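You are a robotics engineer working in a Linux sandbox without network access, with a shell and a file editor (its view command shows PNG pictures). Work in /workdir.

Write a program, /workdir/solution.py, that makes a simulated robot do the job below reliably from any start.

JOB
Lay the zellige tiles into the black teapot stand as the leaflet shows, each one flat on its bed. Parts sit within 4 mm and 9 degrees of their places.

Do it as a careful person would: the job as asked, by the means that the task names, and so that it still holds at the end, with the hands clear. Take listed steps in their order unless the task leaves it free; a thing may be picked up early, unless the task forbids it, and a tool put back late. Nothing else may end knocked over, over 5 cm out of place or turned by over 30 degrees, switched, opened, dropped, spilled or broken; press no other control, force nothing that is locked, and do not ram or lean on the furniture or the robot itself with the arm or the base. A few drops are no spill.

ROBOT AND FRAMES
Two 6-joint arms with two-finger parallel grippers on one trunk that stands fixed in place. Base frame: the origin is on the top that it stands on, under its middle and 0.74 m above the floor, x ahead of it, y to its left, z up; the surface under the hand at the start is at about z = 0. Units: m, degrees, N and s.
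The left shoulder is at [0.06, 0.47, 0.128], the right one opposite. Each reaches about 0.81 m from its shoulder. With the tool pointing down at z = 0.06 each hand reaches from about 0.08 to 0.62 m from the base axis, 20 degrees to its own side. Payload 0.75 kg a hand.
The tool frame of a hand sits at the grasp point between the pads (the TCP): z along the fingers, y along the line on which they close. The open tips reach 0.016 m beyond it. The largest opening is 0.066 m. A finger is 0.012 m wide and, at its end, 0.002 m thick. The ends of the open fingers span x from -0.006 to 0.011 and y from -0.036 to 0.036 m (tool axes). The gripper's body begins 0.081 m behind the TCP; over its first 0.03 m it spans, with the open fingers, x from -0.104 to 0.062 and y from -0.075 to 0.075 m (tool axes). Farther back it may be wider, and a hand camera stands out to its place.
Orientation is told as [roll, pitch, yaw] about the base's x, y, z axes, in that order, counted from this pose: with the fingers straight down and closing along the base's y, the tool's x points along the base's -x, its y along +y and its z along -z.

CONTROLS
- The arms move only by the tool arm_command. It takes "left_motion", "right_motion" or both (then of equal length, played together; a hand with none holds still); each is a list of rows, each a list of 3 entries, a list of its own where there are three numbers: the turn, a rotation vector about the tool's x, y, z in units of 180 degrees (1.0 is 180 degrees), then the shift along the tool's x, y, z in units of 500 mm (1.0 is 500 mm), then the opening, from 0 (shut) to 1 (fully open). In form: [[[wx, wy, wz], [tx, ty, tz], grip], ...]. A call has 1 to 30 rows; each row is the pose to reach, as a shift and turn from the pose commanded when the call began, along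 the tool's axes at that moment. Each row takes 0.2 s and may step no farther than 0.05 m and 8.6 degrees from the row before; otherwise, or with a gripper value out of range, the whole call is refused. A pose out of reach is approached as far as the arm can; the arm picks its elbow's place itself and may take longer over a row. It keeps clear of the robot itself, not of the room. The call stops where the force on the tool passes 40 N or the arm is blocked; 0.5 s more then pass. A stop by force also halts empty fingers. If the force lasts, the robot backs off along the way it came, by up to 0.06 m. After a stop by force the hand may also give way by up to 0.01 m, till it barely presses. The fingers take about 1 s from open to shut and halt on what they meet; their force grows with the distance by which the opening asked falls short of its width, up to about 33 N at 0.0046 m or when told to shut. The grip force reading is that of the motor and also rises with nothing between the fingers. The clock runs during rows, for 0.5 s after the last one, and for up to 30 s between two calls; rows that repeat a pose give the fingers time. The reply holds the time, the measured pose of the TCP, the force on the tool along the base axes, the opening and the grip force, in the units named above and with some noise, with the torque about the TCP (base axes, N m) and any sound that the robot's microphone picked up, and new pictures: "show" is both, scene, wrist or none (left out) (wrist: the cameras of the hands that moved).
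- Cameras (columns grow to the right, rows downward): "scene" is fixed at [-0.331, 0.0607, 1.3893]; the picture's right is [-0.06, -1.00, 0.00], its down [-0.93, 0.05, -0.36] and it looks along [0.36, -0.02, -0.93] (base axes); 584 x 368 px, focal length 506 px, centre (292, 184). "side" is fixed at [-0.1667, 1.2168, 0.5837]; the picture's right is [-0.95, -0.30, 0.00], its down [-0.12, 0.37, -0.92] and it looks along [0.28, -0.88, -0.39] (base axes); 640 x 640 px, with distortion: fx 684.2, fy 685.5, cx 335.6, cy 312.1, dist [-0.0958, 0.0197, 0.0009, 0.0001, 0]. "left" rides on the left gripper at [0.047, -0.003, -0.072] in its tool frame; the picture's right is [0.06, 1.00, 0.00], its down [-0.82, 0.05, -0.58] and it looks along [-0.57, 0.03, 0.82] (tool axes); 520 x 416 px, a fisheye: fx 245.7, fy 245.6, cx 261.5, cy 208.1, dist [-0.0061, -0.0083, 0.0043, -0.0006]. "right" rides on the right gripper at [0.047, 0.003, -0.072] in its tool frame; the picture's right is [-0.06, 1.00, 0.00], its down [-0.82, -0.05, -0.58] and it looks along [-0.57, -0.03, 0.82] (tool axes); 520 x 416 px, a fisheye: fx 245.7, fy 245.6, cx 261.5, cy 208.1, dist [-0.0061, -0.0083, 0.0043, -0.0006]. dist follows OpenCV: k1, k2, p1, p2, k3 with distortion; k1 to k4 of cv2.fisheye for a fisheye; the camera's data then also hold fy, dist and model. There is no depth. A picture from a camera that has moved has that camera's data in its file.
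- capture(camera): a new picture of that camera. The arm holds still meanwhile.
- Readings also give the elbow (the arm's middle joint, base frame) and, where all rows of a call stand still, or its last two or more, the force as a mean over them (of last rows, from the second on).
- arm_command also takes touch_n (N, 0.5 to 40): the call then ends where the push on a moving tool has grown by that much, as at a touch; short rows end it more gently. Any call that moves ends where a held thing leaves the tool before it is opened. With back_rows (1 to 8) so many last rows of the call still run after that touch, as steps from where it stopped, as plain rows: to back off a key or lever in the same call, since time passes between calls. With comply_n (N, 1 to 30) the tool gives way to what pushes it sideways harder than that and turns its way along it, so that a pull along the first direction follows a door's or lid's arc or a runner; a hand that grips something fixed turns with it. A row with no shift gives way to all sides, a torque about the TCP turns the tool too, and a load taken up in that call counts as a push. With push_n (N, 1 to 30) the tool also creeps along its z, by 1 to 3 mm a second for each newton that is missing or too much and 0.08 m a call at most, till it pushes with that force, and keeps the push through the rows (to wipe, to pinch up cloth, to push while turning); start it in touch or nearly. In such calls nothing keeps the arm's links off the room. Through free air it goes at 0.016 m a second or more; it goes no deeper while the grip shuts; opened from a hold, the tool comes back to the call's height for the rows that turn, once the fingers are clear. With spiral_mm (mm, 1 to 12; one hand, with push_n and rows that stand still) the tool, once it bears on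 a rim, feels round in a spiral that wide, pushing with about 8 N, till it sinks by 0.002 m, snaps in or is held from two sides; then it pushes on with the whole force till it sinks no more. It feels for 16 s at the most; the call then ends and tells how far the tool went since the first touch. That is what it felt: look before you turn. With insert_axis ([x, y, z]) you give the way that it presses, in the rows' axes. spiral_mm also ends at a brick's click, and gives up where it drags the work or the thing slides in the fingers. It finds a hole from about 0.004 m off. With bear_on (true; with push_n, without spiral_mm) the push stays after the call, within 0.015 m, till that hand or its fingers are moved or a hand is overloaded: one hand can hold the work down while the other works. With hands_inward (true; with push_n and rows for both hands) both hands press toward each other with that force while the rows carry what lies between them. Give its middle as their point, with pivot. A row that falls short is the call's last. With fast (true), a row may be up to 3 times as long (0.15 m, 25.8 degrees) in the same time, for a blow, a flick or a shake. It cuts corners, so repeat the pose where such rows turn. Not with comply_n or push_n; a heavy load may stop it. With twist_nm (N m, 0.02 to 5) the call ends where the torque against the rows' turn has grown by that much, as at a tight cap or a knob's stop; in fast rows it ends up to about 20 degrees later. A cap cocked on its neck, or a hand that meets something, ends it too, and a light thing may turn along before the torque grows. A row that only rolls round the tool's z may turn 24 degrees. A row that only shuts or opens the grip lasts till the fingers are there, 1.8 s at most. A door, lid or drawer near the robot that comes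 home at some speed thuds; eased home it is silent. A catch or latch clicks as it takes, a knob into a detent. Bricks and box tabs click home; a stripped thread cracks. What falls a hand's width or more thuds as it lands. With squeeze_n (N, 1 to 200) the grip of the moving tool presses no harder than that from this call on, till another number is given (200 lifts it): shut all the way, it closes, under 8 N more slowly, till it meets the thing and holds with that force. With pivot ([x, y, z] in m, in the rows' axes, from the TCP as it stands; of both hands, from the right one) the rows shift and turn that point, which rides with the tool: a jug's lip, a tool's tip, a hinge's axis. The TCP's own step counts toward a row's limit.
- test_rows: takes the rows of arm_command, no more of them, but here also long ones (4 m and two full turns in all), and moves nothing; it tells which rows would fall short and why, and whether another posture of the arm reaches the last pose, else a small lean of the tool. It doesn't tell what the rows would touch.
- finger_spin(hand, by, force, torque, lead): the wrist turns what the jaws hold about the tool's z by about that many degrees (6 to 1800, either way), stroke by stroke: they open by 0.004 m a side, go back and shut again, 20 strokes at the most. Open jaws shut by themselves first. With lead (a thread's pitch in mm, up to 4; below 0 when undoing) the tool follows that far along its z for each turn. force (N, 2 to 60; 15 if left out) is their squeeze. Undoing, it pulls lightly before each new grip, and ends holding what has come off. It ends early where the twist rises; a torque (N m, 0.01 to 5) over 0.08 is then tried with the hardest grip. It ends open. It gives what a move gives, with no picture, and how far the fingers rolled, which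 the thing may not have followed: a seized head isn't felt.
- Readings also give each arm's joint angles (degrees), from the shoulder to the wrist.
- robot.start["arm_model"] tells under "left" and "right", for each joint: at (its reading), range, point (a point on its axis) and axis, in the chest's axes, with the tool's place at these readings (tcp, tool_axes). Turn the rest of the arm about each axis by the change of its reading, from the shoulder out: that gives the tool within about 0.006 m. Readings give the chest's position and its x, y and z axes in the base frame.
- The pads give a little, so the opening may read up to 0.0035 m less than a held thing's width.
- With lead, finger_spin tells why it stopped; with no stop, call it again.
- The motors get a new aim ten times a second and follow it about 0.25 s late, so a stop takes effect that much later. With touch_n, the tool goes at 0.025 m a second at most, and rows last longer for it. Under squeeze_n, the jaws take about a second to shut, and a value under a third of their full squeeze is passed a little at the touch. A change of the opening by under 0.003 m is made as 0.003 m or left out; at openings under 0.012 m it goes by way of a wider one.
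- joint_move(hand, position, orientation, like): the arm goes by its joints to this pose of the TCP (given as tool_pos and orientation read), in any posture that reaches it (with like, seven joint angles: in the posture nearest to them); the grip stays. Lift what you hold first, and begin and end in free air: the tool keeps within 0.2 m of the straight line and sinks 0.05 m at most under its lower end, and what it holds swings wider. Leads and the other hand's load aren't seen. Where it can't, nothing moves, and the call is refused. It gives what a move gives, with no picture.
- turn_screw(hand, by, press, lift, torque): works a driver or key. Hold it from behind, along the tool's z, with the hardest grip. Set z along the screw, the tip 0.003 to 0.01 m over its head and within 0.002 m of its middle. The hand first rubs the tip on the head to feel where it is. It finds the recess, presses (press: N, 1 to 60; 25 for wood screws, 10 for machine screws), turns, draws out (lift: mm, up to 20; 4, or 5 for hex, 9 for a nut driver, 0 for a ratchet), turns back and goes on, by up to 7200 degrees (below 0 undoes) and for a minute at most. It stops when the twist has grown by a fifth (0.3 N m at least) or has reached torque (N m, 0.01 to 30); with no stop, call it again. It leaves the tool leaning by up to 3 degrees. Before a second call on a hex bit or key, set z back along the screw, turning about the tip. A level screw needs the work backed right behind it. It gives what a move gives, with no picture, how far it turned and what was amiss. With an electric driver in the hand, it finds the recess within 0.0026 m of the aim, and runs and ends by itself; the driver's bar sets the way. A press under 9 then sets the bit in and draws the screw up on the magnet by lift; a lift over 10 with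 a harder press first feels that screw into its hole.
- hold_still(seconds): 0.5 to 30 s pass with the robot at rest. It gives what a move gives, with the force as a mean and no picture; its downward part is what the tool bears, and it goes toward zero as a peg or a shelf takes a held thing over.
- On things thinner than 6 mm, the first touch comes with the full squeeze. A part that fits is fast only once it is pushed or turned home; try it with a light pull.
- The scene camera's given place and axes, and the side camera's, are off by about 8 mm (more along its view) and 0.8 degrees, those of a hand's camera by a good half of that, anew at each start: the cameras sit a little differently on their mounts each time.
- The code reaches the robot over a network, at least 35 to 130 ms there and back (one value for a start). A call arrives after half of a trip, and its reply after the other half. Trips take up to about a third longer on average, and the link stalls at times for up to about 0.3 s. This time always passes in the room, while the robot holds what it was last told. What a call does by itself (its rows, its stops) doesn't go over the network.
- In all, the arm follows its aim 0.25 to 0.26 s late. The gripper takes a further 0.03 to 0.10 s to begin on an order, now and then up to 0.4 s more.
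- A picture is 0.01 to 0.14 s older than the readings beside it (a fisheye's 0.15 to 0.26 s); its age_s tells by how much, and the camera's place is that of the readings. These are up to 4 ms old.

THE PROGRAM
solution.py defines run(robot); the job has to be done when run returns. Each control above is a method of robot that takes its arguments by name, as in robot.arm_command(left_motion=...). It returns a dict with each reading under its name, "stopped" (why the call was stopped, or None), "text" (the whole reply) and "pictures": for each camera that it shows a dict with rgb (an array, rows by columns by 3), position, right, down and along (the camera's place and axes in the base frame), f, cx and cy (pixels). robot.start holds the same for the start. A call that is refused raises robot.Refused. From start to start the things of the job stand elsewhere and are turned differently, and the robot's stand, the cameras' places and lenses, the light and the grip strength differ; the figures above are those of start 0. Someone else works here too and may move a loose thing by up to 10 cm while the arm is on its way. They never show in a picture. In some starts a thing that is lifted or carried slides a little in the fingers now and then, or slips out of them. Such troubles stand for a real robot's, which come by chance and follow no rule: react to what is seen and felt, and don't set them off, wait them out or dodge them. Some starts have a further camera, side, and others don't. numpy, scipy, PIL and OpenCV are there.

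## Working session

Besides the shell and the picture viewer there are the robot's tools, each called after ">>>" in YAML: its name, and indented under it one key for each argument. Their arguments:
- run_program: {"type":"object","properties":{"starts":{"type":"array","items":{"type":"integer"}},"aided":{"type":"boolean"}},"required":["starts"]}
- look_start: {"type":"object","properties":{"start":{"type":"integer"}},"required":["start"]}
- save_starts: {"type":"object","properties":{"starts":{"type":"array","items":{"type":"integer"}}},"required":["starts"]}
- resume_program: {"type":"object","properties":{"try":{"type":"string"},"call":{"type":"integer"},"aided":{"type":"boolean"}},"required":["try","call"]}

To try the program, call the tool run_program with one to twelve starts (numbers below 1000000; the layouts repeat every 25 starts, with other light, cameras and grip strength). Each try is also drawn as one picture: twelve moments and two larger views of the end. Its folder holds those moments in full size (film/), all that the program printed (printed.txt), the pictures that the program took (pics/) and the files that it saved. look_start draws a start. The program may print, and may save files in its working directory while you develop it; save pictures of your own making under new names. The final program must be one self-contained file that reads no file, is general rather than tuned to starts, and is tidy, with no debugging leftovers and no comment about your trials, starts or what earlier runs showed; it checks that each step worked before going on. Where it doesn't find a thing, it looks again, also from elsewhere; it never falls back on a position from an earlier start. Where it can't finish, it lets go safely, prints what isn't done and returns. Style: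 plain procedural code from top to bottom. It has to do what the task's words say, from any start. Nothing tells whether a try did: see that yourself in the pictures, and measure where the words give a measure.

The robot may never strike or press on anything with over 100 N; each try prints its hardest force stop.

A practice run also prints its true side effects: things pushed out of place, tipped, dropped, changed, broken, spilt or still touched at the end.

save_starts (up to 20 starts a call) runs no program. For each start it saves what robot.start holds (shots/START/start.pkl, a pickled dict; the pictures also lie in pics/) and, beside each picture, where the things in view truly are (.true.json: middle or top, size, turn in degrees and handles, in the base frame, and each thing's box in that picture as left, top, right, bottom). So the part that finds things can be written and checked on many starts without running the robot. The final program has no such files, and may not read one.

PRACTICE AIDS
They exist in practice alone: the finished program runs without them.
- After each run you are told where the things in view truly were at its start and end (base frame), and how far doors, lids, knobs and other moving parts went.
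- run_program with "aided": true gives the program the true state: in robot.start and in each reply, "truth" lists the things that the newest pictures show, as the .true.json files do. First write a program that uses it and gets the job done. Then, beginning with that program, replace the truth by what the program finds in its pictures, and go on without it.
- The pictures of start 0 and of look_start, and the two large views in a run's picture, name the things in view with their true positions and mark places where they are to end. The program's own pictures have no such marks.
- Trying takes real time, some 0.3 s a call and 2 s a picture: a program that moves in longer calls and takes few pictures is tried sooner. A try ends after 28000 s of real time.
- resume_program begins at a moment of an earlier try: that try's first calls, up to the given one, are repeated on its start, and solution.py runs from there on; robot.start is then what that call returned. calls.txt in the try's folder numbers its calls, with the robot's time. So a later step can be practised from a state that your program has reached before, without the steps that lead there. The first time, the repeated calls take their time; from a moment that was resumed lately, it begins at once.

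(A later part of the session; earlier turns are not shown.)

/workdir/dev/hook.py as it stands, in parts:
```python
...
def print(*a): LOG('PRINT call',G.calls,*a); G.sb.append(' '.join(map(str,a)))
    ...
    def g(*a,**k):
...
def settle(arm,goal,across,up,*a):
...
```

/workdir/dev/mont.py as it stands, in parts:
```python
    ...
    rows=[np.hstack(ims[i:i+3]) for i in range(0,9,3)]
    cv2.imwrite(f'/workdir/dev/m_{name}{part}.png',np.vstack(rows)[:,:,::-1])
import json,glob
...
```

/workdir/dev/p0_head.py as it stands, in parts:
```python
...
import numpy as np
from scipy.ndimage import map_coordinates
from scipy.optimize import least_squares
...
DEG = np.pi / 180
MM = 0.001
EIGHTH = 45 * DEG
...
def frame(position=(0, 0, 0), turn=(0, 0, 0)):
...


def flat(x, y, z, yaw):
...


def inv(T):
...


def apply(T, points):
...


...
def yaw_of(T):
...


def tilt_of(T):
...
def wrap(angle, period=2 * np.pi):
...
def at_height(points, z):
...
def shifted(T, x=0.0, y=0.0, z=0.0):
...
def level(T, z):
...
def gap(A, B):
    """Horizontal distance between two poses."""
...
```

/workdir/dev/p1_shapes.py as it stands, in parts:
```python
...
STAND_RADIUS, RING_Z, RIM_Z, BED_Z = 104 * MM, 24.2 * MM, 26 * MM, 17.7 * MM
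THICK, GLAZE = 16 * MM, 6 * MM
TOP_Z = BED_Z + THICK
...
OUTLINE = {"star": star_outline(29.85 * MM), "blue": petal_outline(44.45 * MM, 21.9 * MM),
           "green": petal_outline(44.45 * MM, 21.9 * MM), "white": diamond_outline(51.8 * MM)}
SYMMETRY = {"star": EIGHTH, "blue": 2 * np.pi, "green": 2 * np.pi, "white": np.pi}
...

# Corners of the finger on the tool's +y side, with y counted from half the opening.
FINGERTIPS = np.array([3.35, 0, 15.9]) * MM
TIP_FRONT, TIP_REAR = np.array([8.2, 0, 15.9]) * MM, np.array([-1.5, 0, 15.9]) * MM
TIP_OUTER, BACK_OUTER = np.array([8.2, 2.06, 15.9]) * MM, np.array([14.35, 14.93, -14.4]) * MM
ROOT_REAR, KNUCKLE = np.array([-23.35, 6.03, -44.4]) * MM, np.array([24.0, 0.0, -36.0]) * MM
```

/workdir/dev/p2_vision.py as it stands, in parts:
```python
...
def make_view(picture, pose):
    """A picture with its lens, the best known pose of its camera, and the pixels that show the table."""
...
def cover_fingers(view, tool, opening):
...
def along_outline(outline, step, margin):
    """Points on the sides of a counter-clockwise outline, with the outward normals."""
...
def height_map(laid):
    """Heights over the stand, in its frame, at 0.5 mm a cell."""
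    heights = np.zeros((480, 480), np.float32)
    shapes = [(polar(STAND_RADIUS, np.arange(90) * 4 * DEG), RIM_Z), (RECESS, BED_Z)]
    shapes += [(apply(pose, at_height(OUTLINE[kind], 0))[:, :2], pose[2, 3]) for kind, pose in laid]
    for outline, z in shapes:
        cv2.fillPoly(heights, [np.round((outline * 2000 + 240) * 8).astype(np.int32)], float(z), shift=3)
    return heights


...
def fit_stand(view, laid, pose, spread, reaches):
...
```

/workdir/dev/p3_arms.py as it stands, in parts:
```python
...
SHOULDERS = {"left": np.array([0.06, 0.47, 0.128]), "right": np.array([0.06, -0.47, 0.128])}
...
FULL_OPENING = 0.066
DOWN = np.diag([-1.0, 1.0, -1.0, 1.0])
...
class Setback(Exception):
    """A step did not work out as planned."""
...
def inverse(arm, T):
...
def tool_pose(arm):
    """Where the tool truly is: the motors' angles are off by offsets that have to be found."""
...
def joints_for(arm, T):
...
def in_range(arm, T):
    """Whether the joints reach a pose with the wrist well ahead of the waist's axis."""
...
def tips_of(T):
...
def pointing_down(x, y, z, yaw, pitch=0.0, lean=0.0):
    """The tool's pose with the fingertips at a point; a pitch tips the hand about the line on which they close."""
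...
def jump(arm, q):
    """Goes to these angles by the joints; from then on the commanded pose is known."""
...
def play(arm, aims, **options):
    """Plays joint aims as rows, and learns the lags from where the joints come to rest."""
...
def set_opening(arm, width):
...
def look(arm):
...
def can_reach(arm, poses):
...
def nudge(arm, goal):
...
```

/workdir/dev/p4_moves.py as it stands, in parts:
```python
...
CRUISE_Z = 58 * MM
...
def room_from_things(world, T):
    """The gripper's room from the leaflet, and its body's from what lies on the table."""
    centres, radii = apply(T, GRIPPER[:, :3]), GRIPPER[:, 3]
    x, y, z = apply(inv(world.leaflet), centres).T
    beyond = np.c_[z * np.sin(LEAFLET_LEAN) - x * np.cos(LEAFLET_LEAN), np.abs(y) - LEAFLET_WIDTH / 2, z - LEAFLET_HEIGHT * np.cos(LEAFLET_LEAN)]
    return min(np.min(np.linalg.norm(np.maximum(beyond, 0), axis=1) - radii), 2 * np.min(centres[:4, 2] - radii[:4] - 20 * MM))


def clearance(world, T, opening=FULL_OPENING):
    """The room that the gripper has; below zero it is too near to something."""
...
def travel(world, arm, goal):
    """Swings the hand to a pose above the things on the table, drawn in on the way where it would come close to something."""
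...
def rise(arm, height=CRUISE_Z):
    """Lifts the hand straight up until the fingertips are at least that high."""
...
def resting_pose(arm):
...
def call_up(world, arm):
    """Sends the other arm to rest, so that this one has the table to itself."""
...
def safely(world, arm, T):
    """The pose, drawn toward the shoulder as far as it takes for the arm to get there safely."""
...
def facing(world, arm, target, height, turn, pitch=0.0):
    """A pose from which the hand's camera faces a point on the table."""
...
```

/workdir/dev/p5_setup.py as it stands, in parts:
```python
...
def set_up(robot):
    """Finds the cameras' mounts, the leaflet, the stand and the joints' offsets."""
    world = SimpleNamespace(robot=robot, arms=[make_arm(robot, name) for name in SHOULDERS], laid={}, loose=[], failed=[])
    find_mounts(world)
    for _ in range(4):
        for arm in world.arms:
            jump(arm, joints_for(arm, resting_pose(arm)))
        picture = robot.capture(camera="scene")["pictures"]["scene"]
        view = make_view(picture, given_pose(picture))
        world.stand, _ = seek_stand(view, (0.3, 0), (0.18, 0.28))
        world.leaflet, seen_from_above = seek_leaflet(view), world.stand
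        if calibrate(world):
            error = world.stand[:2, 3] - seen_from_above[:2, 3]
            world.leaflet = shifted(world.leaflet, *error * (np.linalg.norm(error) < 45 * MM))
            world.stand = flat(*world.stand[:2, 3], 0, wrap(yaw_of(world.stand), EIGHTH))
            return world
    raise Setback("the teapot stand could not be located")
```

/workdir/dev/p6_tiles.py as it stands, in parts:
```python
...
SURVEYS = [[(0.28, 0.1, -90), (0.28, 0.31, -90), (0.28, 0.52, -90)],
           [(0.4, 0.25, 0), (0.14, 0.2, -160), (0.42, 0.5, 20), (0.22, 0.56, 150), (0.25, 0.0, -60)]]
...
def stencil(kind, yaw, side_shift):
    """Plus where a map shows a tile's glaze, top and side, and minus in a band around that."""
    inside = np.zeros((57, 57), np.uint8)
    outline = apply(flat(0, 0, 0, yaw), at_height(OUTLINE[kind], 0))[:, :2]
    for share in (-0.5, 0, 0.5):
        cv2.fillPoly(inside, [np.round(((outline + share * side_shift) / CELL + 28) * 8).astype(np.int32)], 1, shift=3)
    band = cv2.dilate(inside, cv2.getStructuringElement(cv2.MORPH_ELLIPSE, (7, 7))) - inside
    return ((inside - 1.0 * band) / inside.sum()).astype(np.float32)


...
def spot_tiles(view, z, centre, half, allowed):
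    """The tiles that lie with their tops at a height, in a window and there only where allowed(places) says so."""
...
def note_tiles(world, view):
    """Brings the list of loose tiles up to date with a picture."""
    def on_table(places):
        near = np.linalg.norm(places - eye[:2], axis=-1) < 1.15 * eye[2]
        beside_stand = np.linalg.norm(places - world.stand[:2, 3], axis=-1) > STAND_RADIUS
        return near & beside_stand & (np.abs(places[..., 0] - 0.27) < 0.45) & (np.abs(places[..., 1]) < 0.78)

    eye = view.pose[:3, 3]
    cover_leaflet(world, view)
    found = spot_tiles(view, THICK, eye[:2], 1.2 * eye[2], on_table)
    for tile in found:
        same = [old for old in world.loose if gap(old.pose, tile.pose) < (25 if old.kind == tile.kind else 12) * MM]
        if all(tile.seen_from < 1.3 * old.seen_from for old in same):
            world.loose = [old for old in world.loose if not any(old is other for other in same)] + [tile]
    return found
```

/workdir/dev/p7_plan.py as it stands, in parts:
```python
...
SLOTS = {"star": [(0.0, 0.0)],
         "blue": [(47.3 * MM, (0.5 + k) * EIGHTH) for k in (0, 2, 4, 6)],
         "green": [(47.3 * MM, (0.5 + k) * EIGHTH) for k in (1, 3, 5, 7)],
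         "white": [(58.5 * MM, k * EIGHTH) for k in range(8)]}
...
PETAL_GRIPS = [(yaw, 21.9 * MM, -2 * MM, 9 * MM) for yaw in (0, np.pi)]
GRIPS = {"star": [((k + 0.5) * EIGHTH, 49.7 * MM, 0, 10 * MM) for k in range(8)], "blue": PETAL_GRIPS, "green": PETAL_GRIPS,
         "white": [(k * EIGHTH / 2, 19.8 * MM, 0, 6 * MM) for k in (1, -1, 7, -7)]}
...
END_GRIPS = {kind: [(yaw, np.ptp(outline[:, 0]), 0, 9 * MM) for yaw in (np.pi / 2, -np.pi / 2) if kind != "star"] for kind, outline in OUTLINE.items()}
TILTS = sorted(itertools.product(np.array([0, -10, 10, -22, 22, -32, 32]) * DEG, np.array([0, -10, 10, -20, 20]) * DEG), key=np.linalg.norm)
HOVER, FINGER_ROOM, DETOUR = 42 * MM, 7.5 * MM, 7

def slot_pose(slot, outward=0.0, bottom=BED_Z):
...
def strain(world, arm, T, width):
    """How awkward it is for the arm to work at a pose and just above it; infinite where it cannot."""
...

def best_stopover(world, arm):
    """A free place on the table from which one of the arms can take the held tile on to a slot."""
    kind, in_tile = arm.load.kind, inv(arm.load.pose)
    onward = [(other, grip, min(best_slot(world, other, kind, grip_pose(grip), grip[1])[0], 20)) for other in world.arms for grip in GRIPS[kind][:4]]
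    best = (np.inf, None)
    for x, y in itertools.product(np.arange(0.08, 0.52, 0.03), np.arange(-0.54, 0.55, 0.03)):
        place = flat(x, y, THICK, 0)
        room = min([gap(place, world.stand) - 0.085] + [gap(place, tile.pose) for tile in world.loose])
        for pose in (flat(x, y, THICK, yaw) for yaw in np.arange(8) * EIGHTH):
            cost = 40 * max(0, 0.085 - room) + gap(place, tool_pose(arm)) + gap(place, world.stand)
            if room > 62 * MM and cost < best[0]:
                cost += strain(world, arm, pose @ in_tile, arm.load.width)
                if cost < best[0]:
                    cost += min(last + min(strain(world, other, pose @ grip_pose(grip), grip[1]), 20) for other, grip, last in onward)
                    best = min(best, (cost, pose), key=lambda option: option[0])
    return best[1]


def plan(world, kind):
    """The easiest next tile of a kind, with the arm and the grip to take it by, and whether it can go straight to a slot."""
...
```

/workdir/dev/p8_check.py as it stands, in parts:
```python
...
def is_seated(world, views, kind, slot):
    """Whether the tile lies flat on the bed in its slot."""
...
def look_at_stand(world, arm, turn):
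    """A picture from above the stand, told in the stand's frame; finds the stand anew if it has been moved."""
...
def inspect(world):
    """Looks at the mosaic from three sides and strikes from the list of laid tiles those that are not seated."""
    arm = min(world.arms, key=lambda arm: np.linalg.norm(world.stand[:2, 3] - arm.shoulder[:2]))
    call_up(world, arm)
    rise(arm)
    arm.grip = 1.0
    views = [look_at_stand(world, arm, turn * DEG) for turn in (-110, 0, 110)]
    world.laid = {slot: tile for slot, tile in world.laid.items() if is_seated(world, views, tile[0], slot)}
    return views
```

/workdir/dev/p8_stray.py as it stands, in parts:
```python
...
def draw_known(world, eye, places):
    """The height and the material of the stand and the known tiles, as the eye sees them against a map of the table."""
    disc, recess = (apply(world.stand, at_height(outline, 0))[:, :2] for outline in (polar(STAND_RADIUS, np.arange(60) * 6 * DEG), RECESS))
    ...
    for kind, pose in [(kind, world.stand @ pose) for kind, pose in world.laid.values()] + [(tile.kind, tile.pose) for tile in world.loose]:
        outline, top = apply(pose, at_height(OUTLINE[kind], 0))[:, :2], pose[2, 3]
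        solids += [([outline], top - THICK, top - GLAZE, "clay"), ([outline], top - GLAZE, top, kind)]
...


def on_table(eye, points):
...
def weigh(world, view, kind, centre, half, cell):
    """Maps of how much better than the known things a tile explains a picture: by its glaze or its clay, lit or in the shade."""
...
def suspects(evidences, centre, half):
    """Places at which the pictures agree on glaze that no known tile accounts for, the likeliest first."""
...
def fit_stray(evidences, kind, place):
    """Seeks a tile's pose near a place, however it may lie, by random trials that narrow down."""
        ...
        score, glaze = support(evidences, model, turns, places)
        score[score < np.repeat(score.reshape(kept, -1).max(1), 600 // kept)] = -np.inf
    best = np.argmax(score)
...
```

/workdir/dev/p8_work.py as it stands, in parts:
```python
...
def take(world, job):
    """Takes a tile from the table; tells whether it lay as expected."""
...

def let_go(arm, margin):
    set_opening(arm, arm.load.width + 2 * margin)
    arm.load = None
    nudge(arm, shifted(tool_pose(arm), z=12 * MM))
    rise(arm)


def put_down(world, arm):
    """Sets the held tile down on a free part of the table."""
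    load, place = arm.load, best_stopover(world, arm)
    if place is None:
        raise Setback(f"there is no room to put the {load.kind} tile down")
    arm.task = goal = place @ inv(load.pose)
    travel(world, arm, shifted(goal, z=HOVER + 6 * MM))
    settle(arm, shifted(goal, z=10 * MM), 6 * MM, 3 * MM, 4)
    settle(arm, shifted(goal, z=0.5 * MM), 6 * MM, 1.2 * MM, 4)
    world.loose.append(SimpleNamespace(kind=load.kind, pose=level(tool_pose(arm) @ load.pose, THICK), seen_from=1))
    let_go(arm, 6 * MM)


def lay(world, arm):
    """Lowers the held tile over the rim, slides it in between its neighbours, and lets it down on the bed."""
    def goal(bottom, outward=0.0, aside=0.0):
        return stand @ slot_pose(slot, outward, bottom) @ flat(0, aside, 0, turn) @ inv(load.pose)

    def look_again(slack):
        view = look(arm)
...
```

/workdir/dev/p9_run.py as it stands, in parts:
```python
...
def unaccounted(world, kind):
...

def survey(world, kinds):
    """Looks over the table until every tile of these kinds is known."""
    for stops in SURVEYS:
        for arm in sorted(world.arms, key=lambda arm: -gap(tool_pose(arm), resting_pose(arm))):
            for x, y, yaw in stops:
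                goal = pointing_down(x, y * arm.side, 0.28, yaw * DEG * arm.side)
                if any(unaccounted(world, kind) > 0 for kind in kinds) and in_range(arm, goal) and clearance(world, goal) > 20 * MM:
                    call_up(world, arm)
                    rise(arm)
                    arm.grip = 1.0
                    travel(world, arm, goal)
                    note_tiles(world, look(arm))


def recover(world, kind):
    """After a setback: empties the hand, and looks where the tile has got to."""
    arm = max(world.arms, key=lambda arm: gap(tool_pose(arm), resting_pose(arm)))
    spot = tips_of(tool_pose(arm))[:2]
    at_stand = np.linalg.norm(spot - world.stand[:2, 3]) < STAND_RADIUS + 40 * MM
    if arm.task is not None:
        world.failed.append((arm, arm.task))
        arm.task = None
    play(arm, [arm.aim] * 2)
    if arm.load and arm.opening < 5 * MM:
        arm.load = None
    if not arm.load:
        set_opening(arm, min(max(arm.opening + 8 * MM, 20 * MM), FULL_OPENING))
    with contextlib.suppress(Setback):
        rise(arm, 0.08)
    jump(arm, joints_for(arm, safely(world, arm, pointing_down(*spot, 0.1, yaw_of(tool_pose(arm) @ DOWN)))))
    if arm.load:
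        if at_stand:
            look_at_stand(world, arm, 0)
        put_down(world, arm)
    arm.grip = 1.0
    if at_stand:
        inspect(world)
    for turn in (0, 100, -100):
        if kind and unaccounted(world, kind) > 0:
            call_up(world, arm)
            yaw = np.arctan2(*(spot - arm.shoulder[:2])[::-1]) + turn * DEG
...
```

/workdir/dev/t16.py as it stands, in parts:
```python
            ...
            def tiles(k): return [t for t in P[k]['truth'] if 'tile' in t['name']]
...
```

```bash
cd /workdir/dev; cp -r /workdir/dev/p*.py /tmp/dev_bak1/ 2>/dev/null; mkdir -p /tmp/dev_bak2; cp p*.py hook.py /tmp/dev_bak2/
python3 - <<'EOF'
import re
def sub(f,a,b,n=1):
    s=open(f).read(); assert s.count(a)>=1,(f,a); open(f,'w').write(s.replace(a,b) if n==0 else s.replace(a,b,n))
sub('p0_head.py','from scipy.ndimage import map_coordinates','from scipy.ndimage import distance_transform_edt, map_coordinates')
# the stand under a tilted gripper
sub('p4_moves.py','''    return min(np.min(np.linalg.norm(np.maximum(beyond, 0), axis=1) - radii), 2 * np.min(centres[:4, 2] - radii[:4] - 20 * MM))''',
'''    floor = np.where(np.linalg.norm(centres[:, :2] - world.stand[:2, 3], axis=1) < STAND_RADIUS + radii, TOP_Z, 20 * MM)
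    return min(np.min(np.linalg.norm(np.maximum(beyond, 0), axis=1) - radii), 2 * np.min((centres[:, 2] - radii - floor)[:4]))''')
sub('p6_tiles.py','''    def on_table(places):''','''    def in_reach(places):''')
sub('p6_tiles.py','''    found = spot_tiles(view, THICK, eye[:2], 1.2 * eye[2], on_table)
''','''    found = [tile for tile in spot_tiles(view, THICK, eye[:2], 1.2 * eye[2], in_reach)
             if np.linalg.norm(outline_at(tile.kind, tile.pose) - world.stand[:2, 3], axis=1).min() > STAND_RADIUS + 4 * MM]
''')
sub('p1_shapes.py','''# Corners of the finger''','''

def outline_at(kind, pose):
    return apply(pose, at_height(OUTLINE[kind], 0))[:, :2]


def corners_of(kind):
    return np.concatenate([at_height(OUTLINE[kind], z) for z in (0, -THICK)])


# Corners of the finger''')
sub('p2_vision.py','(apply(pose, at_height(OUTLINE[kind], 0))[:, :2], pose[2, 3])','(outline_at(kind, pose), pose[2, 3])')
sub('p6_tiles.py','apply(flat(0, 0, 0, yaw), at_height(OUTLINE[kind], 0))[:, :2]','outline_at(kind, flat(0, 0, 0, yaw))')
sub('p8_stray.py','apply(pose, at_height(OUTLINE[kind], 0))[:, :2]','outline_at(kind, pose)')
sub('p8_stray.py','''        score[score <''','''        score *= 1 - 0.25 * np.minimum(np.abs(wrap(np.arccos(np.clip(turns.as_matrix()[:, 2, 2], -1, 1)), np.pi / 2)), 20 * DEG)
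        score[score <''')
# stopovers with a tilted tile
sub('p7_plan.py','''def best_stopover(world, arm):
    """A free place on the table from which one of the arms can take the held tile on to a slot."""
    kind, in_tile = arm.load.kind, inv(arm.load.pose)
''','''def slant_of(in_tile):
    """How far the tool is from pointing straight down at a tile's top."""
    return np.pi - tilt_of(in_tile)


def release_pose(load, limit):
    """The tool's pose, at the origin, for letting go of a tile on the table as near to flat as a limit on the tool's slant allows."""
    in_tile = inv(load.pose)
    axis = np.cross(in_tile[:3, 2], (0, 0, -1))
    T = frame(turn=max(slant_of(in_tile) - limit, 0) * axis / (np.linalg.norm(axis) + 1e-9)) @ in_tile
    corners = apply(T @ load.pose, corners_of(load.kind))
    fingers = apply(T, finger_points(load.width + 2 * RELEASE_ROOM))
    return shifted(T, *-corners.mean(0)[:2], -min(corners[:, 2].min(), fingers[:, 2].min() - 2 * MM))


def best_stopover(world, arm, release):
    """The tool's pose at a free place on the table from which one of the arms can take the held tile on to a slot."""
    kind, turned = arm.load.kind, yaw_of(release @ arm.load.pose)
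''')
sub('p7_plan.py','''        for pose in (flat(x, y, THICK, yaw) for yaw in np.arange(8) * EIGHTH):
''','''        for yaw in np.arange(8) * EIGHTH:
            T, pose = flat(x, y, 0, yaw) @ release, flat(x, y, THICK, yaw + turned)
''')
sub('p7_plan.py','strain(world, arm, pose @ in_tile, arm.load.width)','strain(world, arm, T, arm.load.width)')
sub('p7_plan.py','best = min(best, (cost, pose), key','best = min(best, (cost, T), key')
sub('p7_plan.py','HOVER, FINGER_ROOM, DETOUR = 42 * MM, 7.5 * MM, 7','HOVER, FINGER_ROOM, RELEASE_ROOM, DETOUR = 42 * MM, 7.5 * MM, 6 * MM, 7')
s=open('p1_shapes.py').read()
s+='''

def finger_points(opening):
    """Points along the edges of both fingers, in the tool's frame."""
    mirror = np.array([-1, 1, 1]), np.array([2 * FINGERTIPS[0], 0, 0])
    edges = [(TIP_FRONT, KNUCKLE), (TIP_REAR, ROOT_REAR), (TIP_OUTER, BACK_OUTER), (TIP_OUTER * mirror[0] + mirror[1], BACK_OUTER * mirror[0] + mirror[1])]
    points = np.concatenate([a + np.linspace(0, 1, 8)[:, None] ** 2 * (b - a) for a, b in edges] + [[FINGERTIPS]]) + (0, opening / 2, 0)
    return np.concatenate([points, points * (1, -1, 1)])
'''
open('p1_shapes.py','w').write(s)
s=open('p8_work.py').read()
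a=s.index('def let_go'); b=s.index('def lay(')
s=s[:a]+'''def let_go(arm, margin):
    set_opening(arm, arm.load.width + 2 * margin)
    arm.load = None
    nudge(arm, tool_pose(arm) @ frame((0, 0, -12 * MM)))
    rise(arm)


def put_down(world, arm):
    """Sets the held tile down on a free part of the table, as near to flat as the hand can."""
    load = arm.load
    goals = (best_stopover(world, arm, release_pose(load, limit * DEG)) for limit in (41, 36, 30, 20, 0))
    arm.task = goal = next((goal for goal in goals if goal is not None), None)
    if goal is None:
        raise Setback(f"there is no room to put the {load.kind} tile down")
    travel(world, arm, shifted(goal, z=HOVER + 6 * MM))
    settle(arm, shifted(goal, z=10 * MM), 6 * MM, 3 * MM, 4)
    settle(arm, shifted(goal, z=0.5 * MM), 6 * MM, 1.2 * MM, 4)
    if load.gripped is None or tilt_of(goal @ load.pose) > 5 * DEG:
        world.mishap = tips_of(goal)[:2]
    else:
        world.loose.append(SimpleNamespace(kind=load.kind, pose=level(tool_pose(arm) @ load.pose, THICK), seen_from=1))
    let_go(arm, RELEASE_ROOM)


'''+s[b:]
open('p8_work.py','w').write(s)
EOF
cat > p8_xfetch.py <<'EOF'

# ---------------------------------------------------------------- fetching a tile that has fallen

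def stray_grips(kind):
    """Each way to pinch a tile: the point between the pads and the line on which they close, in its frame, and the width."""
    grips = []
    for yaw, width, along, _ in GRIPS[kind] + END_GRIPS[kind]:
        shifts = (-6 * MM, 0, 7 * MM) if (yaw, width, along, _) in PETAL_GRIPS else (0,)
        grips += [((along + shift, 0, -depth * MM), (-np.sin(yaw), np.cos(yaw), 0), width) for shift in shifts for depth in (3, 5.5, 8, 10.5, 13)]
    for side in (1, -1):
        face = [(x, y) for x in np.arange(-3, 4) * 6 * MM for y in np.arange(-3, 4) * 5 * MM
                if cv2.pointPolygonTest(np.float32(OUTLINE[kind]), (x, y), True) > 3 * MM]
        grips += [((x, y, -THICK / 2), (0, 0, side), THICK) for x, y in face]
        if kind == "white":
            grips += [((x * MM, 0, -depth * MM), (0, side, 0), 14 * MM) for x in (-14, 14) for depth in (3, 5.5, 8, 10.5, 13)]
    return grips


def room_map(world, centre):
    """Tells how far points near a centre are from the table, the stand and the known tiles."""
    across = np.arange(-75, 76) * MM
    heights, _ = draw_known(world, np.r_[centre[:2], 1000], np.stack(np.meshgrid(across, across), -1) + centre[:2])
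    rooms = distance_transform_edt(np.arange(70)[:, None, None] * MM > heights.T + 0.5 * MM, MM)
    return lambda points: map_coordinates(rooms, np.roll((points - (*centre[:2], 0)) / MM + (75, 75, 0), 1, -1).T, order=1, mode="nearest")


def plan_fetch(world, stray):
    """The grip that keeps the fingers clear of all else and lets the hand set the tile down most nearly flat."""
    room_at, options = room_map(world, stray.pose[:3, 3]), []
    for point, line, width in stray_grips(stray.kind):
        line, off_centre = stray.pose[:3, :3] @ line, np.linalg.norm(np.add(point, (0, 0, THICK / 2)))
        yaw, lean = np.arctan2(-line[0], line[1]), np.arcsin(np.clip(line[2], -1, 1))
        for pitch, skew in itertools.product(np.arange(-42, 31, 6) * DEG, {0, np.clip(lean, -15 * DEG, 15 * DEG)}):
            if abs(lean - skew) > 50 * DEG:
                continue
            T = pointing_down(*apply(stray.pose, point), yaw, pitch, lean - skew) @ frame((0, 0, 2 * MM))
            in_tile = inv(stray.pose) @ pointing_down(*apply(stray.pose, point), yaw, pitch, lean) @ frame((0, 0, 2 * MM))
            cost = np.interp(slant_of(in_tile) / DEG, (20, 55, 80, 140, 165), (0, 4, 24, 24, 44)) + 2 * abs(pitch) + 4 * abs(lean) + 6 * abs(skew)
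            cost += 250 * off_centre + 3 * (abs(point[0]) > 12 * MM)
            for margin, extra in ((FINGER_ROOM, 0), (4.5 * MM, 2.5)):
                opening = min(width + 2 * margin, FULL_OPENING)
                room = room_at(apply(T, np.concatenate([finger_points(w) for w in (width, (width + opening) / 2, opening)]))).min()
                if room > 1.5 * MM:
                    options.append(SimpleNamespace(cost=cost + extra + 16 * max(0, 1 - room / (5 * MM)), goal=T, in_tile=in_tile,
                                                   width=width, opening=opening))
    best = None
    for option, arm in itertools.product(sorted(options, key=lambda option: option.cost), world.arms):
        if best is None or option.cost < best.cost:
            cost = option.cost + strain(world, arm, option.goal, option.width)
            if cost < (best.cost if best else np.inf):
                best = SimpleNamespace(**{**vars(option), "cost": cost, "arm": arm})
    return best


def fetch(world, stray):
    """Takes a fallen tile, however it lies, and sets it down in the open."""
    job = plan_fetch(world, stray)
    if job is None:
        raise Setback(f"the {stray.kind} tile lies where the fingers cannot take it")
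    arm, goal = job.arm, job.goal
    call_up(world, arm)
    rise(arm, SEARCH_Z)
    arm.task, arm.grip = goal, job.opening / FULL_OPENING
    before = goal @ frame((0, 0, -22 * MM))
    above = shifted(before, z=max(CRUISE_Z - tips_of(before)[2], 18 * MM))
    travel(world, arm, above)
    if not can_reach(arm, [before, goal]):
        raise Setback(f"the {arm.name} hand cannot get at the {stray.kind} tile")
    settle(arm, before, 2.5 * MM, 2.5 * MM)
    look(arm)
    settle(arm, goal @ frame((0, 0, -9 * MM)), 1.8 * MM, 2 * MM, 6)
    settle(arm, goal, 1.5 * MM, 1 * MM, 6)
    set_opening(arm, 0)
    if not -7 * MM < arm.opening - job.width < 7 * MM:
        raise Setback(f"the fingers did not close on the {stray.kind} tile")
    arm.load = SimpleNamespace(kind=stray.kind, width=arm.opening + 1.5 * MM, gripped=None, pose=inv(job.in_tile))
    look(arm)
    rise(arm, max(CRUISE_Z, tips_of(goal)[2] + 30 * MM))
    put_down(world, arm)
    arm.task = None


SEARCH_Z = 0.09


def look_round(world, kind, spot):
    """Pictures of a place from above and from four sides, until the tiles of the kind are accounted for."""
    arm = min(world.arms, key=lambda arm: np.linalg.norm(spot - arm.shoulder[:2]))
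    call_up(world, arm)
    rise(arm, SEARCH_Z)
    arm.grip, views = 1.0, []
    bearing = np.arctan2(*(spot - arm.shoulder[:2])[::-1])
    goals = [safely(world, arm, pointing_down(*spot, 0.16, bearing + turn * DEG)) for turn in (0, -100)]
    for goal in goals + [facing(world, arm, spot, SEARCH_Z, turn * DEG) for turn in (-135, -45, 45, 135)]:
        travel(world, arm, goal)
        view = look(arm)
        note_tiles(world, view)
        if unaccounted(world, kind) <= 0:
            break
        fit = fit_stand(view, list(world.laid.values()), world.stand, [3 * MM] * 3 + [0.7 * DEG] * 3, (6, 4, 2.5, 1.5))
        if fit.share > 0.45 and fit.count > 150:
            view.pose = world.stand @ inv(fit.pose) @ view.pose
        views.append(view)
    return views


def rescue(world, kind, spot, follow=True):
    """Looks for a missing tile round a place and fetches it if it does not lie flat in the open; tells whether it was found."""
    views = look_round(world, kind, spot)
    if unaccounted(world, kind) <= 0:
        return True
    evidences = [weigh(world, view, kind, spot, 0.22, MM) for view in views]
    strays = [fit_stray(evidences, kind, place) for place in itertools.islice(suspects(evidences, spot, 0.12), 3)]
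    stray = max(strays, key=lambda stray: stray.score * min(stray.share, 0.8))
    if stray.share < 0.45:
        return False
    if follow and np.linalg.norm(stray.pose[:2, 3] - spot) > 45 * MM:
        return rescue(world, kind, stray.pose[:2, 3], False)
    world.mishap = stray.pose[:2, 3]
    for slot in SLOTS[kind]:
        error = inv(world.stand @ slot_pose(slot)) @ stray.pose
        if slot not in world.laid and np.linalg.norm(error[:3, 3]) < 3.2 * MM and tilt_of(error) < 6 * DEG and abs(wrap(yaw_of(error), SYMMETRY[kind])) < 8 * DEG:
            world.laid[slot] = (kind, slot_pose(slot))
            return True
    fetch(world, stray)
    return True
EOF
python3 - <<'EOF'
s=open('/workdir/dev/p9_run.py').read()
a=s.index('def survey(')
s=s[:a]+'''def survey(world, kinds):
    """Looks over the table until every tile of these kinds is known; gives the pictures."""
    views = []
    for stops in SURVEYS:
        for arm in sorted(world.arms, key=lambda arm: -gap(tool_pose(arm), resting_pose(arm))):
            for x, y, yaw in stops:
                goal = pointing_down(x, y * arm.side, 0.28, yaw * DEG * arm.side)
                if any(unaccounted(world, kind) > 0 for kind in kinds) and in_range(arm, goal) and clearance(world, goal) > 20 * MM:
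                    call_up(world, arm)
                    rise(arm)
                    arm.grip = 1.0
                    travel(world, arm, goal)
                    views.append(look(arm))
                    note_tiles(world, views[-1])
    return views


def search(world, kind):
    """Looks for a missing tile round the place of the last mishap, then all over the table."""
    spot, world.mishap = world.mishap, None
    if spot is not None and rescue(world, kind, spot):
        return
    views = survey(world, [kind])
    if unaccounted(world, kind) > 0:
        places = suspects([weigh(world, view, kind, (0.25, 0), 0.8, 2 * MM) for view in views], (0.25, 0), 0.7)
        if not any(rescue(world, kind, place[:2]) for place in itertools.islice(places, 3)):
            raise Setback(f"a {kind} tile cannot be found")


def recover(world):
    """After a setback: empties the hand, and looks at the mosaic if the hand was near it."""
    arm = max(world.arms, key=lambda arm: gap(tool_pose(arm), resting_pose(arm)))
    spot = tips_of(tool_pose(arm))[:2]
    at_stand = np.linalg.norm(spot - world.stand[:2, 3]) < STAND_RADIUS + 40 * MM
    if arm.task is not None:
        world.failed.append((arm, arm.task))
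        arm.task, world.mishap = None, spot
    play(arm, [arm.aim] * 2)
    if arm.load and arm.opening < 5 * MM:
        arm.load = None
    if not arm.load:
        set_opening(arm, min(max(arm.opening + 8 * MM, 20 * MM), FULL_OPENING))
    with contextlib.suppress(Setback):
        rise(arm, 0.08)
    jump(arm, joints_for(arm, safely(world, arm, pointing_down(*spot, 0.1, yaw_of(tool_pose(arm) @ DOWN)))))
    if arm.load:
        if at_stand:
            look_at_stand(world, arm, 0)
        put_down(world, arm)
        arm.task = None
    arm.grip = 1.0
    if at_stand:
        inspect(world)


def next_kind(world):
    return next((kind for kind, slots in SLOTS.items() if any(slot not in world.laid for slot in slots)), None)


def advance(world, kind):
    """Brings one tile of the kind to its slot or nearer to it."""
    job = plan(world, kind)
    if job is None:
        world.loose = [tile for tile in world.loose if tile.kind != kind]
        return search(world, kind)
    if take(world, job):
        (lay if job.direct else put_down)(world, job.arm)
    job.arm.task = None


def run(robot):
    world = set_up(robot)
    survey(world, SLOTS)
    troubled, record, patience = False, 0, 30
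    while patience > 0:
        kind, missing = next_kind(world), [kind for kind in SLOTS if unaccounted(world, kind) > 0]
        try:
            if troubled:
                recover(world)
                troubled = False
            elif missing and world.mishap is not None:
                search(world, missing[0])
            elif kind is None:
                inspect(world)
                if next_kind(world) is None:
                    break
            else:
                world.mishap = None
                advance(world, kind)
        except (Setback, robot.Refused) as setback:
            print(setback)
            troubled = True
        record, patience = max(record, len(world.laid)), 30 if len(world.laid) > record else patience - 1
    for arm in world.arms:
        rise(arm)
        travel(world, arm, resting_pose(arm))
'''
open('/workdir/dev/p9_run.py','w').write(s)
def sub(f,a,b):
    f='/workdir/dev/'+f; s=open(f).read(); assert a in s,(f,a); open(f,'w').write(s.replace(a,b,1))
sub('p5_setup.py','laid={}, loose=[], failed=[])','laid={}, loose=[], failed=[], mishap=None)')
sub('p8_check.py','''    world.laid = {slot: tile for slot, tile in world.laid.items() if is_seated(world, views, tile[0], slot)}
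    return views''','''    for slot in [slot for slot, (kind, _) in world.laid.items() if not is_seated(world, views, kind, slot)]:
        del world.laid[slot]
        world.mishap = (world.stand @ slot_pose(slot))[:2, 3]''')
EOF
cat > t22.py <<'EOF'
from dl import *
L=pickle.load(open('drops.pkl','rb'))
def mkview(g):
    p=dict(g['pic']); p['rgb']=cv2.imdecode(p['rgb'],1); v=make_view(p,g['tool']@g['mount']); cover_fingers(v,g['tool'],g['opening']); return v
def mkarm(n):
    a=SimpleNamespace(name=n,shoulder=SHOULDERS[n],side=np.sign(SHOULDERS[n][1]),offsets=np.zeros(6),load=None); a.q=inverse(a,resting_pose(a)); return a
arms=[mkarm(n) for n in SHOULDERS]
try: F=pickle.load(open('t22.pkl','rb'))
except: F={}
for n in (range(len(L)) if len(sys.argv)<2 else map(int,sys.argv[1].split(','))):
    d,j,V,D,t,E=L[n]; g=V[0]; kind=D['kind']
    w=SimpleNamespace(stand=g['stand'],laid=g['laid'],loose=[SimpleNamespace(kind=k,pose=p) for k,p in D['loose']],leaflet=g['leaflet'],arms=arms,failed=[])
    if n not in F:
        views=[mkview(g) for g in V]
        st=[x for g in V for x in g['truth'] if 'stand' in x['name']]
        off=np.r_[np.array(st[0]['centre'][:2])-w.stand[:2,3],0] if st else 0
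        ev=[weigh(w,v,kind,D['spot'],0.2,MM) for v in views]
        F[n]=fit_stray(ev,kind,t['centre']-off if t else next(suspects(ev,D['spot'],.11)))
    f=F[n]; o=f"{n} {kind} true {t and t['tilt']} r {gap(f.pose,w.stand)*1000:.0f}"
    for it in range(5):
        t0=time.time(); job=plan_fetch(w,f); t1=time.time()
        o+=f' || tilt {tilt_of(f.pose)/DEG:.0f}'
        if job is None: o+=' NO GRIP'; break
        a=job.arm; a.load=SimpleNamespace(kind=kind,width=job.width,pose=inv(job.in_tile)); a.q=inverse(a,job.goal)
        goal=next(x for x in (best_stopover(w,a,release_pose(a.load,l*DEG)) for l in (41,36,30,20,0)) if x is not None)
        P=goal@a.load.pose; rest=tilt_of(P)/DEG
        o+=f' cost {job.cost:.0f} w{job.width*1000:.0f}+{(job.opening-job.width)*500:.0f} tool {slant_of(job.goal)/DEG:.0f} rel {slant_of(goal)/DEG:.0f} rest {rest:.0f} ({t1-t0:.1f}s {time.time()-t1:.1f}s)'
        if rest<45: break
        tgt=90 if rest<126 else 180
        ax=np.cross((0,0,1),P[:3,2]); ax/=np.linalg.norm(ax); R=frame(turn=ax*(tgt-rest)*DEG)[:3,:3]@P[:3,:3]
        if tgt==90:
            nn=along_outline(OUTLINE[kind],.1,.001)[1]@R.T; k=np.argmin(nn[:,2]); rot=Rotation.align_vectors([[0,0,-1],R[:,2]],[nn[k],R[:,2]])[0].as_matrix(); R=rot@R
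        Q=P.copy(); Q[:3,:3]=R; Q[2,3]-=apply(Q,corners_of(kind))[:,2].min(); f=SimpleNamespace(kind=kind,pose=Q)
    print(o,flush=True)
pickle.dump(F,open('t22.pkl','wb'))
EOF
timeout 550 python3 t22.py
```

```text
0 white true 0 r 93 || tilt 0 cost 0 w20+7 tool 0 rel 0 rest 0 (0.8s 0.4s)
1 white true 180 r 137 || tilt 176 cost 31 w52+7 tool 30 rel 36 rest 110 (0.7s 1.6s) || tilt 90 cost 24 w16+8 tool 0 rel 41 rest 49 (0.6s 0.8s) || tilt 90 cost 24 w16+8 tool 0 rel 41 rest 49 (0.6s 0.8s) || tilt 90 cost 24 w16+8 tool 0 rel 41 rest 49 (0.6s 0.8s) || tilt 90 cost 24 w16+8 tool 0 rel 41 rest 49 (0.6s 0.8s)
2 white true 0 r 118 || tilt 0 cost 12 w14+4 tool 30 rel 30 rest 0 (0.7s 0.4s)
3 white true 0 r 101 || tilt 2 cost 0 w20+7 tool 0 rel 2 rest 0 (0.7s 0.4s)
4 blue true None r 99 || tilt 1 cost 0 w44+8 tool 1 rel 1 rest 0 (0.6s 0.3s)
5 white true 0 r 138 || tilt 1 cost 0 w52+7 tool 0 rel 1 rest 0 (0.7s 0.4s)
6 white true 20 r 58 || tilt 18 cost 1 w20+7 tool 1 rel 18 rest 0 (0.7s 0.4s)
7 white true 52 r 65 || tilt 50 cost 14 w14+7 tool 23 rel 35 rest 0 (0.9s 0.8s)
8 white true 0 r 27 || tilt 4 cost 0 w52+7 tool 2 rel 3 rest 0 (0.8s 0.4s)
9 white true 180 r 149 || tilt 177 cost 40 w20+7 tool 36 rel 36 rest 108 (0.8s 1.2s) || tilt 90 cost 24 w16+8 tool 0 rel 41 rest 49 (0.6s 0.8s) || tilt 90 cost 24 w16+8 tool 0 rel 41 rest 49 (0.6s 0.8s) || tilt 90 cost 24 w16+8 tool 0 rel 41 rest 49 (0.6s 0.8s) || tilt 90 cost 24 w16+8 tool 0 rel 41 rest 49 (0.6s 0.8s)
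10 white true 0 r 166 || tilt 1 cost 1 w20+7 tool 0 rel 0 rest 0 (0.8s 0.4s)
11 white true 0 r 87 || tilt 2 cost 0 w20+7 tool 1 rel 1 rest 0 (0.7s 0.4s)
12 white true 0 r 79 || tilt 2 cost 0 w20+7 tool 0 rel 0 rest 0 (0.7s 0.4s)
13 star true 0 r 15 || tilt 0 cost 0 w50+8 tool 0 rel 0 rest 0 (0.6s 0.4s)
14 white true 0 r 93 || tilt 2 cost 0 w52+7 tool 1 rel 2 rest 0 (0.7s 0.4s)
15 white true 0 r 76 || tilt 5 cost 0 w52+7 tool 2 rel 5 rest 0 (0.7s 0.4s)
16 green true None r 22 || tilt 0 cost 1 w44+8 tool 0 rel 0 rest 0 (0.4s 0.3s)
17 blue true 0 r 128 || tilt 0 cost 1 w22+8 tool 18 rel 18 rest 0 (0.6s 0.4s)
18 blue true 90 r 131 || tilt 92 cost 8 w22+8 tool 44 rel 30 rest 20 (0.9s 1.7s)
19 white true 90 r 134 || tilt 83 cost 30 w16+5 tool 7 rel 41 rest 49 (0.7s 0.4s) || tilt 90 cost 24 w16+8 tool 0 rel 41 rest 49 (0.5s 0.7s) || tilt 90 cost 24 w16+8 tool 0 rel 41 rest 49 (0.5s 0.7s) || tilt 90 cost 24 w16+8 tool 0 rel 41 rest 49 (0.5s 0.7s) || tilt 90 cost 24 w16+8 tool 0 rel 41 rest 49 (0.6s 0.7s)
20 white true 0 r 53 || tilt 4 cost 0 w52+7 tool 2 rel 4 rest 0 (0.7s 0.4s)
21 white true 0 r 139 || tilt 0 cost 0 w20+7 tool 0 rel 0 rest 0 (0.7s 0.5s)
22 white true 180 r 149 || tilt 179 cost 29 w20+7 tool 42 rel 36 rest 101 (0.7s 1.1s) || tilt 90 cost 24 w16+8 tool 0 rel 41 rest 49 (0.6s 0.8s) || tilt 90 cost 24 w16+8 tool 0 rel 41 rest 49 (0.6s 0.8s) || tilt 90 cost 24 w16+8 tool 0 rel 41 rest 49 (0.6s 0.8s) || tilt 90 cost 24 w16+8 tool 0 rel 41 rest 49 (0.6s 0.8s)
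23 white true 90 r 183 || tilt 90 cost 25 w16+8 tool 0 rel 41 rest 49 (0.6s 0.8s) || tilt 90 cost 24 w16+8 tool 0 rel 41 rest 49 (0.5s 0.8s) || tilt 90 cost 24 w16+8 tool 0 rel 41 rest 49 (0.6s 0.8s) || tilt 90 cost 24 w16+8 tool 0 rel 41 rest 49 (0.6s 0.8s) || tilt 90 cost 24 w16+8 tool 0 rel 41 rest 49 (0.6s 0.8s)
24 white true 0 r 98 || tilt 0 cost 0 w20+7 tool 0 rel 0 rest 0 (0.7s 0.4s)
25 white true 0 r 49 || tilt 1 cost 0 w52+7 tool 1 rel 0 rest 0 (0.7s 0.4s)
26 white true 90 r 131 || tilt 86 cost 28 w16+8 tool 30 rel 41 rest 49 (0.6s 0.4s) || tilt 90 cost 24 w16+8 tool 0 rel 41 rest 49 (0.6s 0.9s) || tilt 90 cost 24 w16+8 tool 0 rel 41 rest 49 (0.5s 0.9s) || tilt 90 cost 24 w16+8 tool 0 rel 41 rest 49 (0.5s 0.9s) || tilt 90 cost 24 w16+8 tool 0 rel 41 rest 49 (0.6s 0.9s)
27 white true 180 r 141 || tilt 177 cost 40 w20+7 tool 36 rel 36 rest 108 (0.7s 1.2s) || tilt 90 cost 24 w16+8 tool 0 rel 41 rest 49 (0.5s 0.9s) || tilt 90 cost 24 w16+8 tool 0 rel 41 rest 49 (0.6s 0.9s) || tilt 90 cost 24 w16+8 tool 0 rel 41 rest 49 (0.5s 0.9s) || tilt 90 cost 24 w16+8 tool 0 rel 41 rest 49 (0.6s 0.9s)
28 white true 90 r 88 || tilt 90 cost 22 w52+5 tool 37 rel 30 rest 24 (0.6s 1.9s)
29 white true 0 r 90 || tilt 0 cost 0 w20+7 tool 0 rel 0 rest 0 (0.7s 0.4s)
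30 white true 0 r 90 || tilt 3 cost 0 w20+7 tool 0 rel 3 rest 0 (0.7s 0.4s)
31 green true 0 r 118 || tilt 1 cost 3 w44+8 tool 18 rel 18 rest 0 (0.7s 0.4s)
32 white true 0 r 84 || tilt 5 cost 0 w20+7 tool 3 rel 4 rest 0 (0.8s 0.4s)
33 white true 0 r 71 || tilt 3 cost 0 w20+7 tool 0 rel 3 rest 0 (0.7s 0.4s)
34 green true 90 r 125 || tilt 90 cost 10 w44+8 tool 30 rel 30 rest 30 (0.6s 1.9s)
35 white true 47 r 61 || tilt 39 cost 14 w52+7 tool 11 rel 31 rest 0 (0.8s 0.4s)
36 white true 0 r 97 || tilt 2 cost 0 w52+7 tool 0 rel 2 rest 0 (0.7s 0.3s)
```

```bash
cd /workdir/dev; python3 - <<'EOF'
def sub(f,a,b):
    f='/workdir/dev/'+f; s=open(f).read(); assert a in s,(f,a); open(f,'w').write(s.replace(a,b,1))
sub('p4_moves.py','''    floor = np.where(np.linalg.norm(centres[:, :2] - world.stand[:2, 3], axis=1) < STAND_RADIUS + radii, TOP_Z, 20 * MM)
    return min(np.min(np.linalg.norm(np.maximum(beyond, 0), axis=1) - radii), 2 * np.min((centres[:, 2] - radii - floor)[:4]))''',
'''    drums = np.array([(0, 0, 9, 3 * MM), (*world.stand[:2, 3], STAND_RADIUS, TOP_Z)] + [(*tile.pose[:2, 3], 35 * MM, 20 * MM) for tile in world.loose])
    beside, above = np.linalg.norm(centres[:4, None, :2] - drums[:, :2], axis=-1) - drums[:, 2], centres[:4, 2:] - drums[:, 3]
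    body = np.hypot(np.maximum(beside, 0), np.maximum(above, 0)).min(1) - radii[:4]
    return min(np.min(np.linalg.norm(np.maximum(beyond, 0), axis=1) - radii), 2 * body.min())''')
sub('p8_work.py','''    goals = (best_stopover(world, arm, release_pose(load, limit * DEG)) for limit in (41, 36, 30, 20, 0))
''','''    steepest = np.clip(slant_of(inv(load.pose)) - 15 * DEG, 38 * DEG, 50 * DEG)
    goals = (best_stopover(world, arm, release_pose(load, limit)) for limit in np.arange(steepest, 0, -5 * DEG))
''')
sub('p8_xfetch.py','(20, 55, 80, 140, 165), (0, 4, 24, 24, 44)','(20, 55, 90, 110, 145, 170), (0, 4, 16, 28, 28, 50)')
sub('p8_xfetch.py','np.arange(-42, 31, 6)','np.arange(-42, 37, 6)')
sub('p8_xfetch.py','3 * (abs(point[0]) > 12 * MM)','3 * (abs(point[0]) > 12 * MM) + 3 * (abs(width - 50 * MM) < 6 * MM and stray.kind != "star")')
sub('t22.py','for l in (41,36,30,20,0))','for l in np.arange(np.clip(slant_of(job.in_tile)/DEG-15,38,50),0,-5))')
EOF
timeout 550 python3 t22.py 1,2,7,9,18,19,22,23,26,28,34,35
```

```text
1 white true 180 r 137 || tilt 176 cost 32 w20+7 tool 36 rel 45 rest 100 (0.8s 1.5s) || tilt 90 cost 16 w16+8 tool 6 rel 50 rest 40 (0.6s 0.8s)
2 white true 0 r 118 || tilt 0 cost 12 w14+4 tool 30 rel 30 rest 0 (0.7s 0.4s)
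7 white true 52 r 65 || tilt 50 cost 14 w14+7 tool 23 rel 35 rest 0 (1.0s 0.4s)
9 white true 180 r 149 || tilt 177 cost 41 w20+7 tool 36 rel 45 rest 99 (0.8s 1.5s) || tilt 90 cost 16 w16+8 tool 0 rel 50 rest 40 (0.6s 0.8s)
18 blue true 90 r 131 || tilt 92 cost 7 w22+8 tool 39 rel 41 rest 15 (0.9s 0.8s)
19 white true 90 r 134 || tilt 83 cost 22 w16+5 tool 7 rel 50 rest 40 (0.7s 0.5s)
22 white true 180 r 149 || tilt 179 cost 31 w20+7 tool 36 rel 50 rest 94 (0.8s 0.5s) || tilt 90 cost 16 w16+8 tool 0 rel 50 rest 40 (0.6s 0.7s)
23 white true 90 r 183 || tilt 90 cost 17 w16+8 tool 0 rel 50 rest 40 (0.6s 0.8s)
26 white true 90 r 131 || tilt 86 cost 20 w16+8 tool 30 rel 50 rest 40 (0.6s 0.5s)
28 white true 90 r 88 || tilt 90 cost 17 w16+8 tool 0 rel 50 rest 40 (0.6s 0.7s)
34 green true 90 r 125 || tilt 90 cost 10 w44+8 tool 30 rel 40 rest 20 (0.6s 1.6s)
35 white true 47 r 61 || tilt 39 cost 17 w14+7 tool 13 rel 29 rest 0 (0.9s 0.4s)
```

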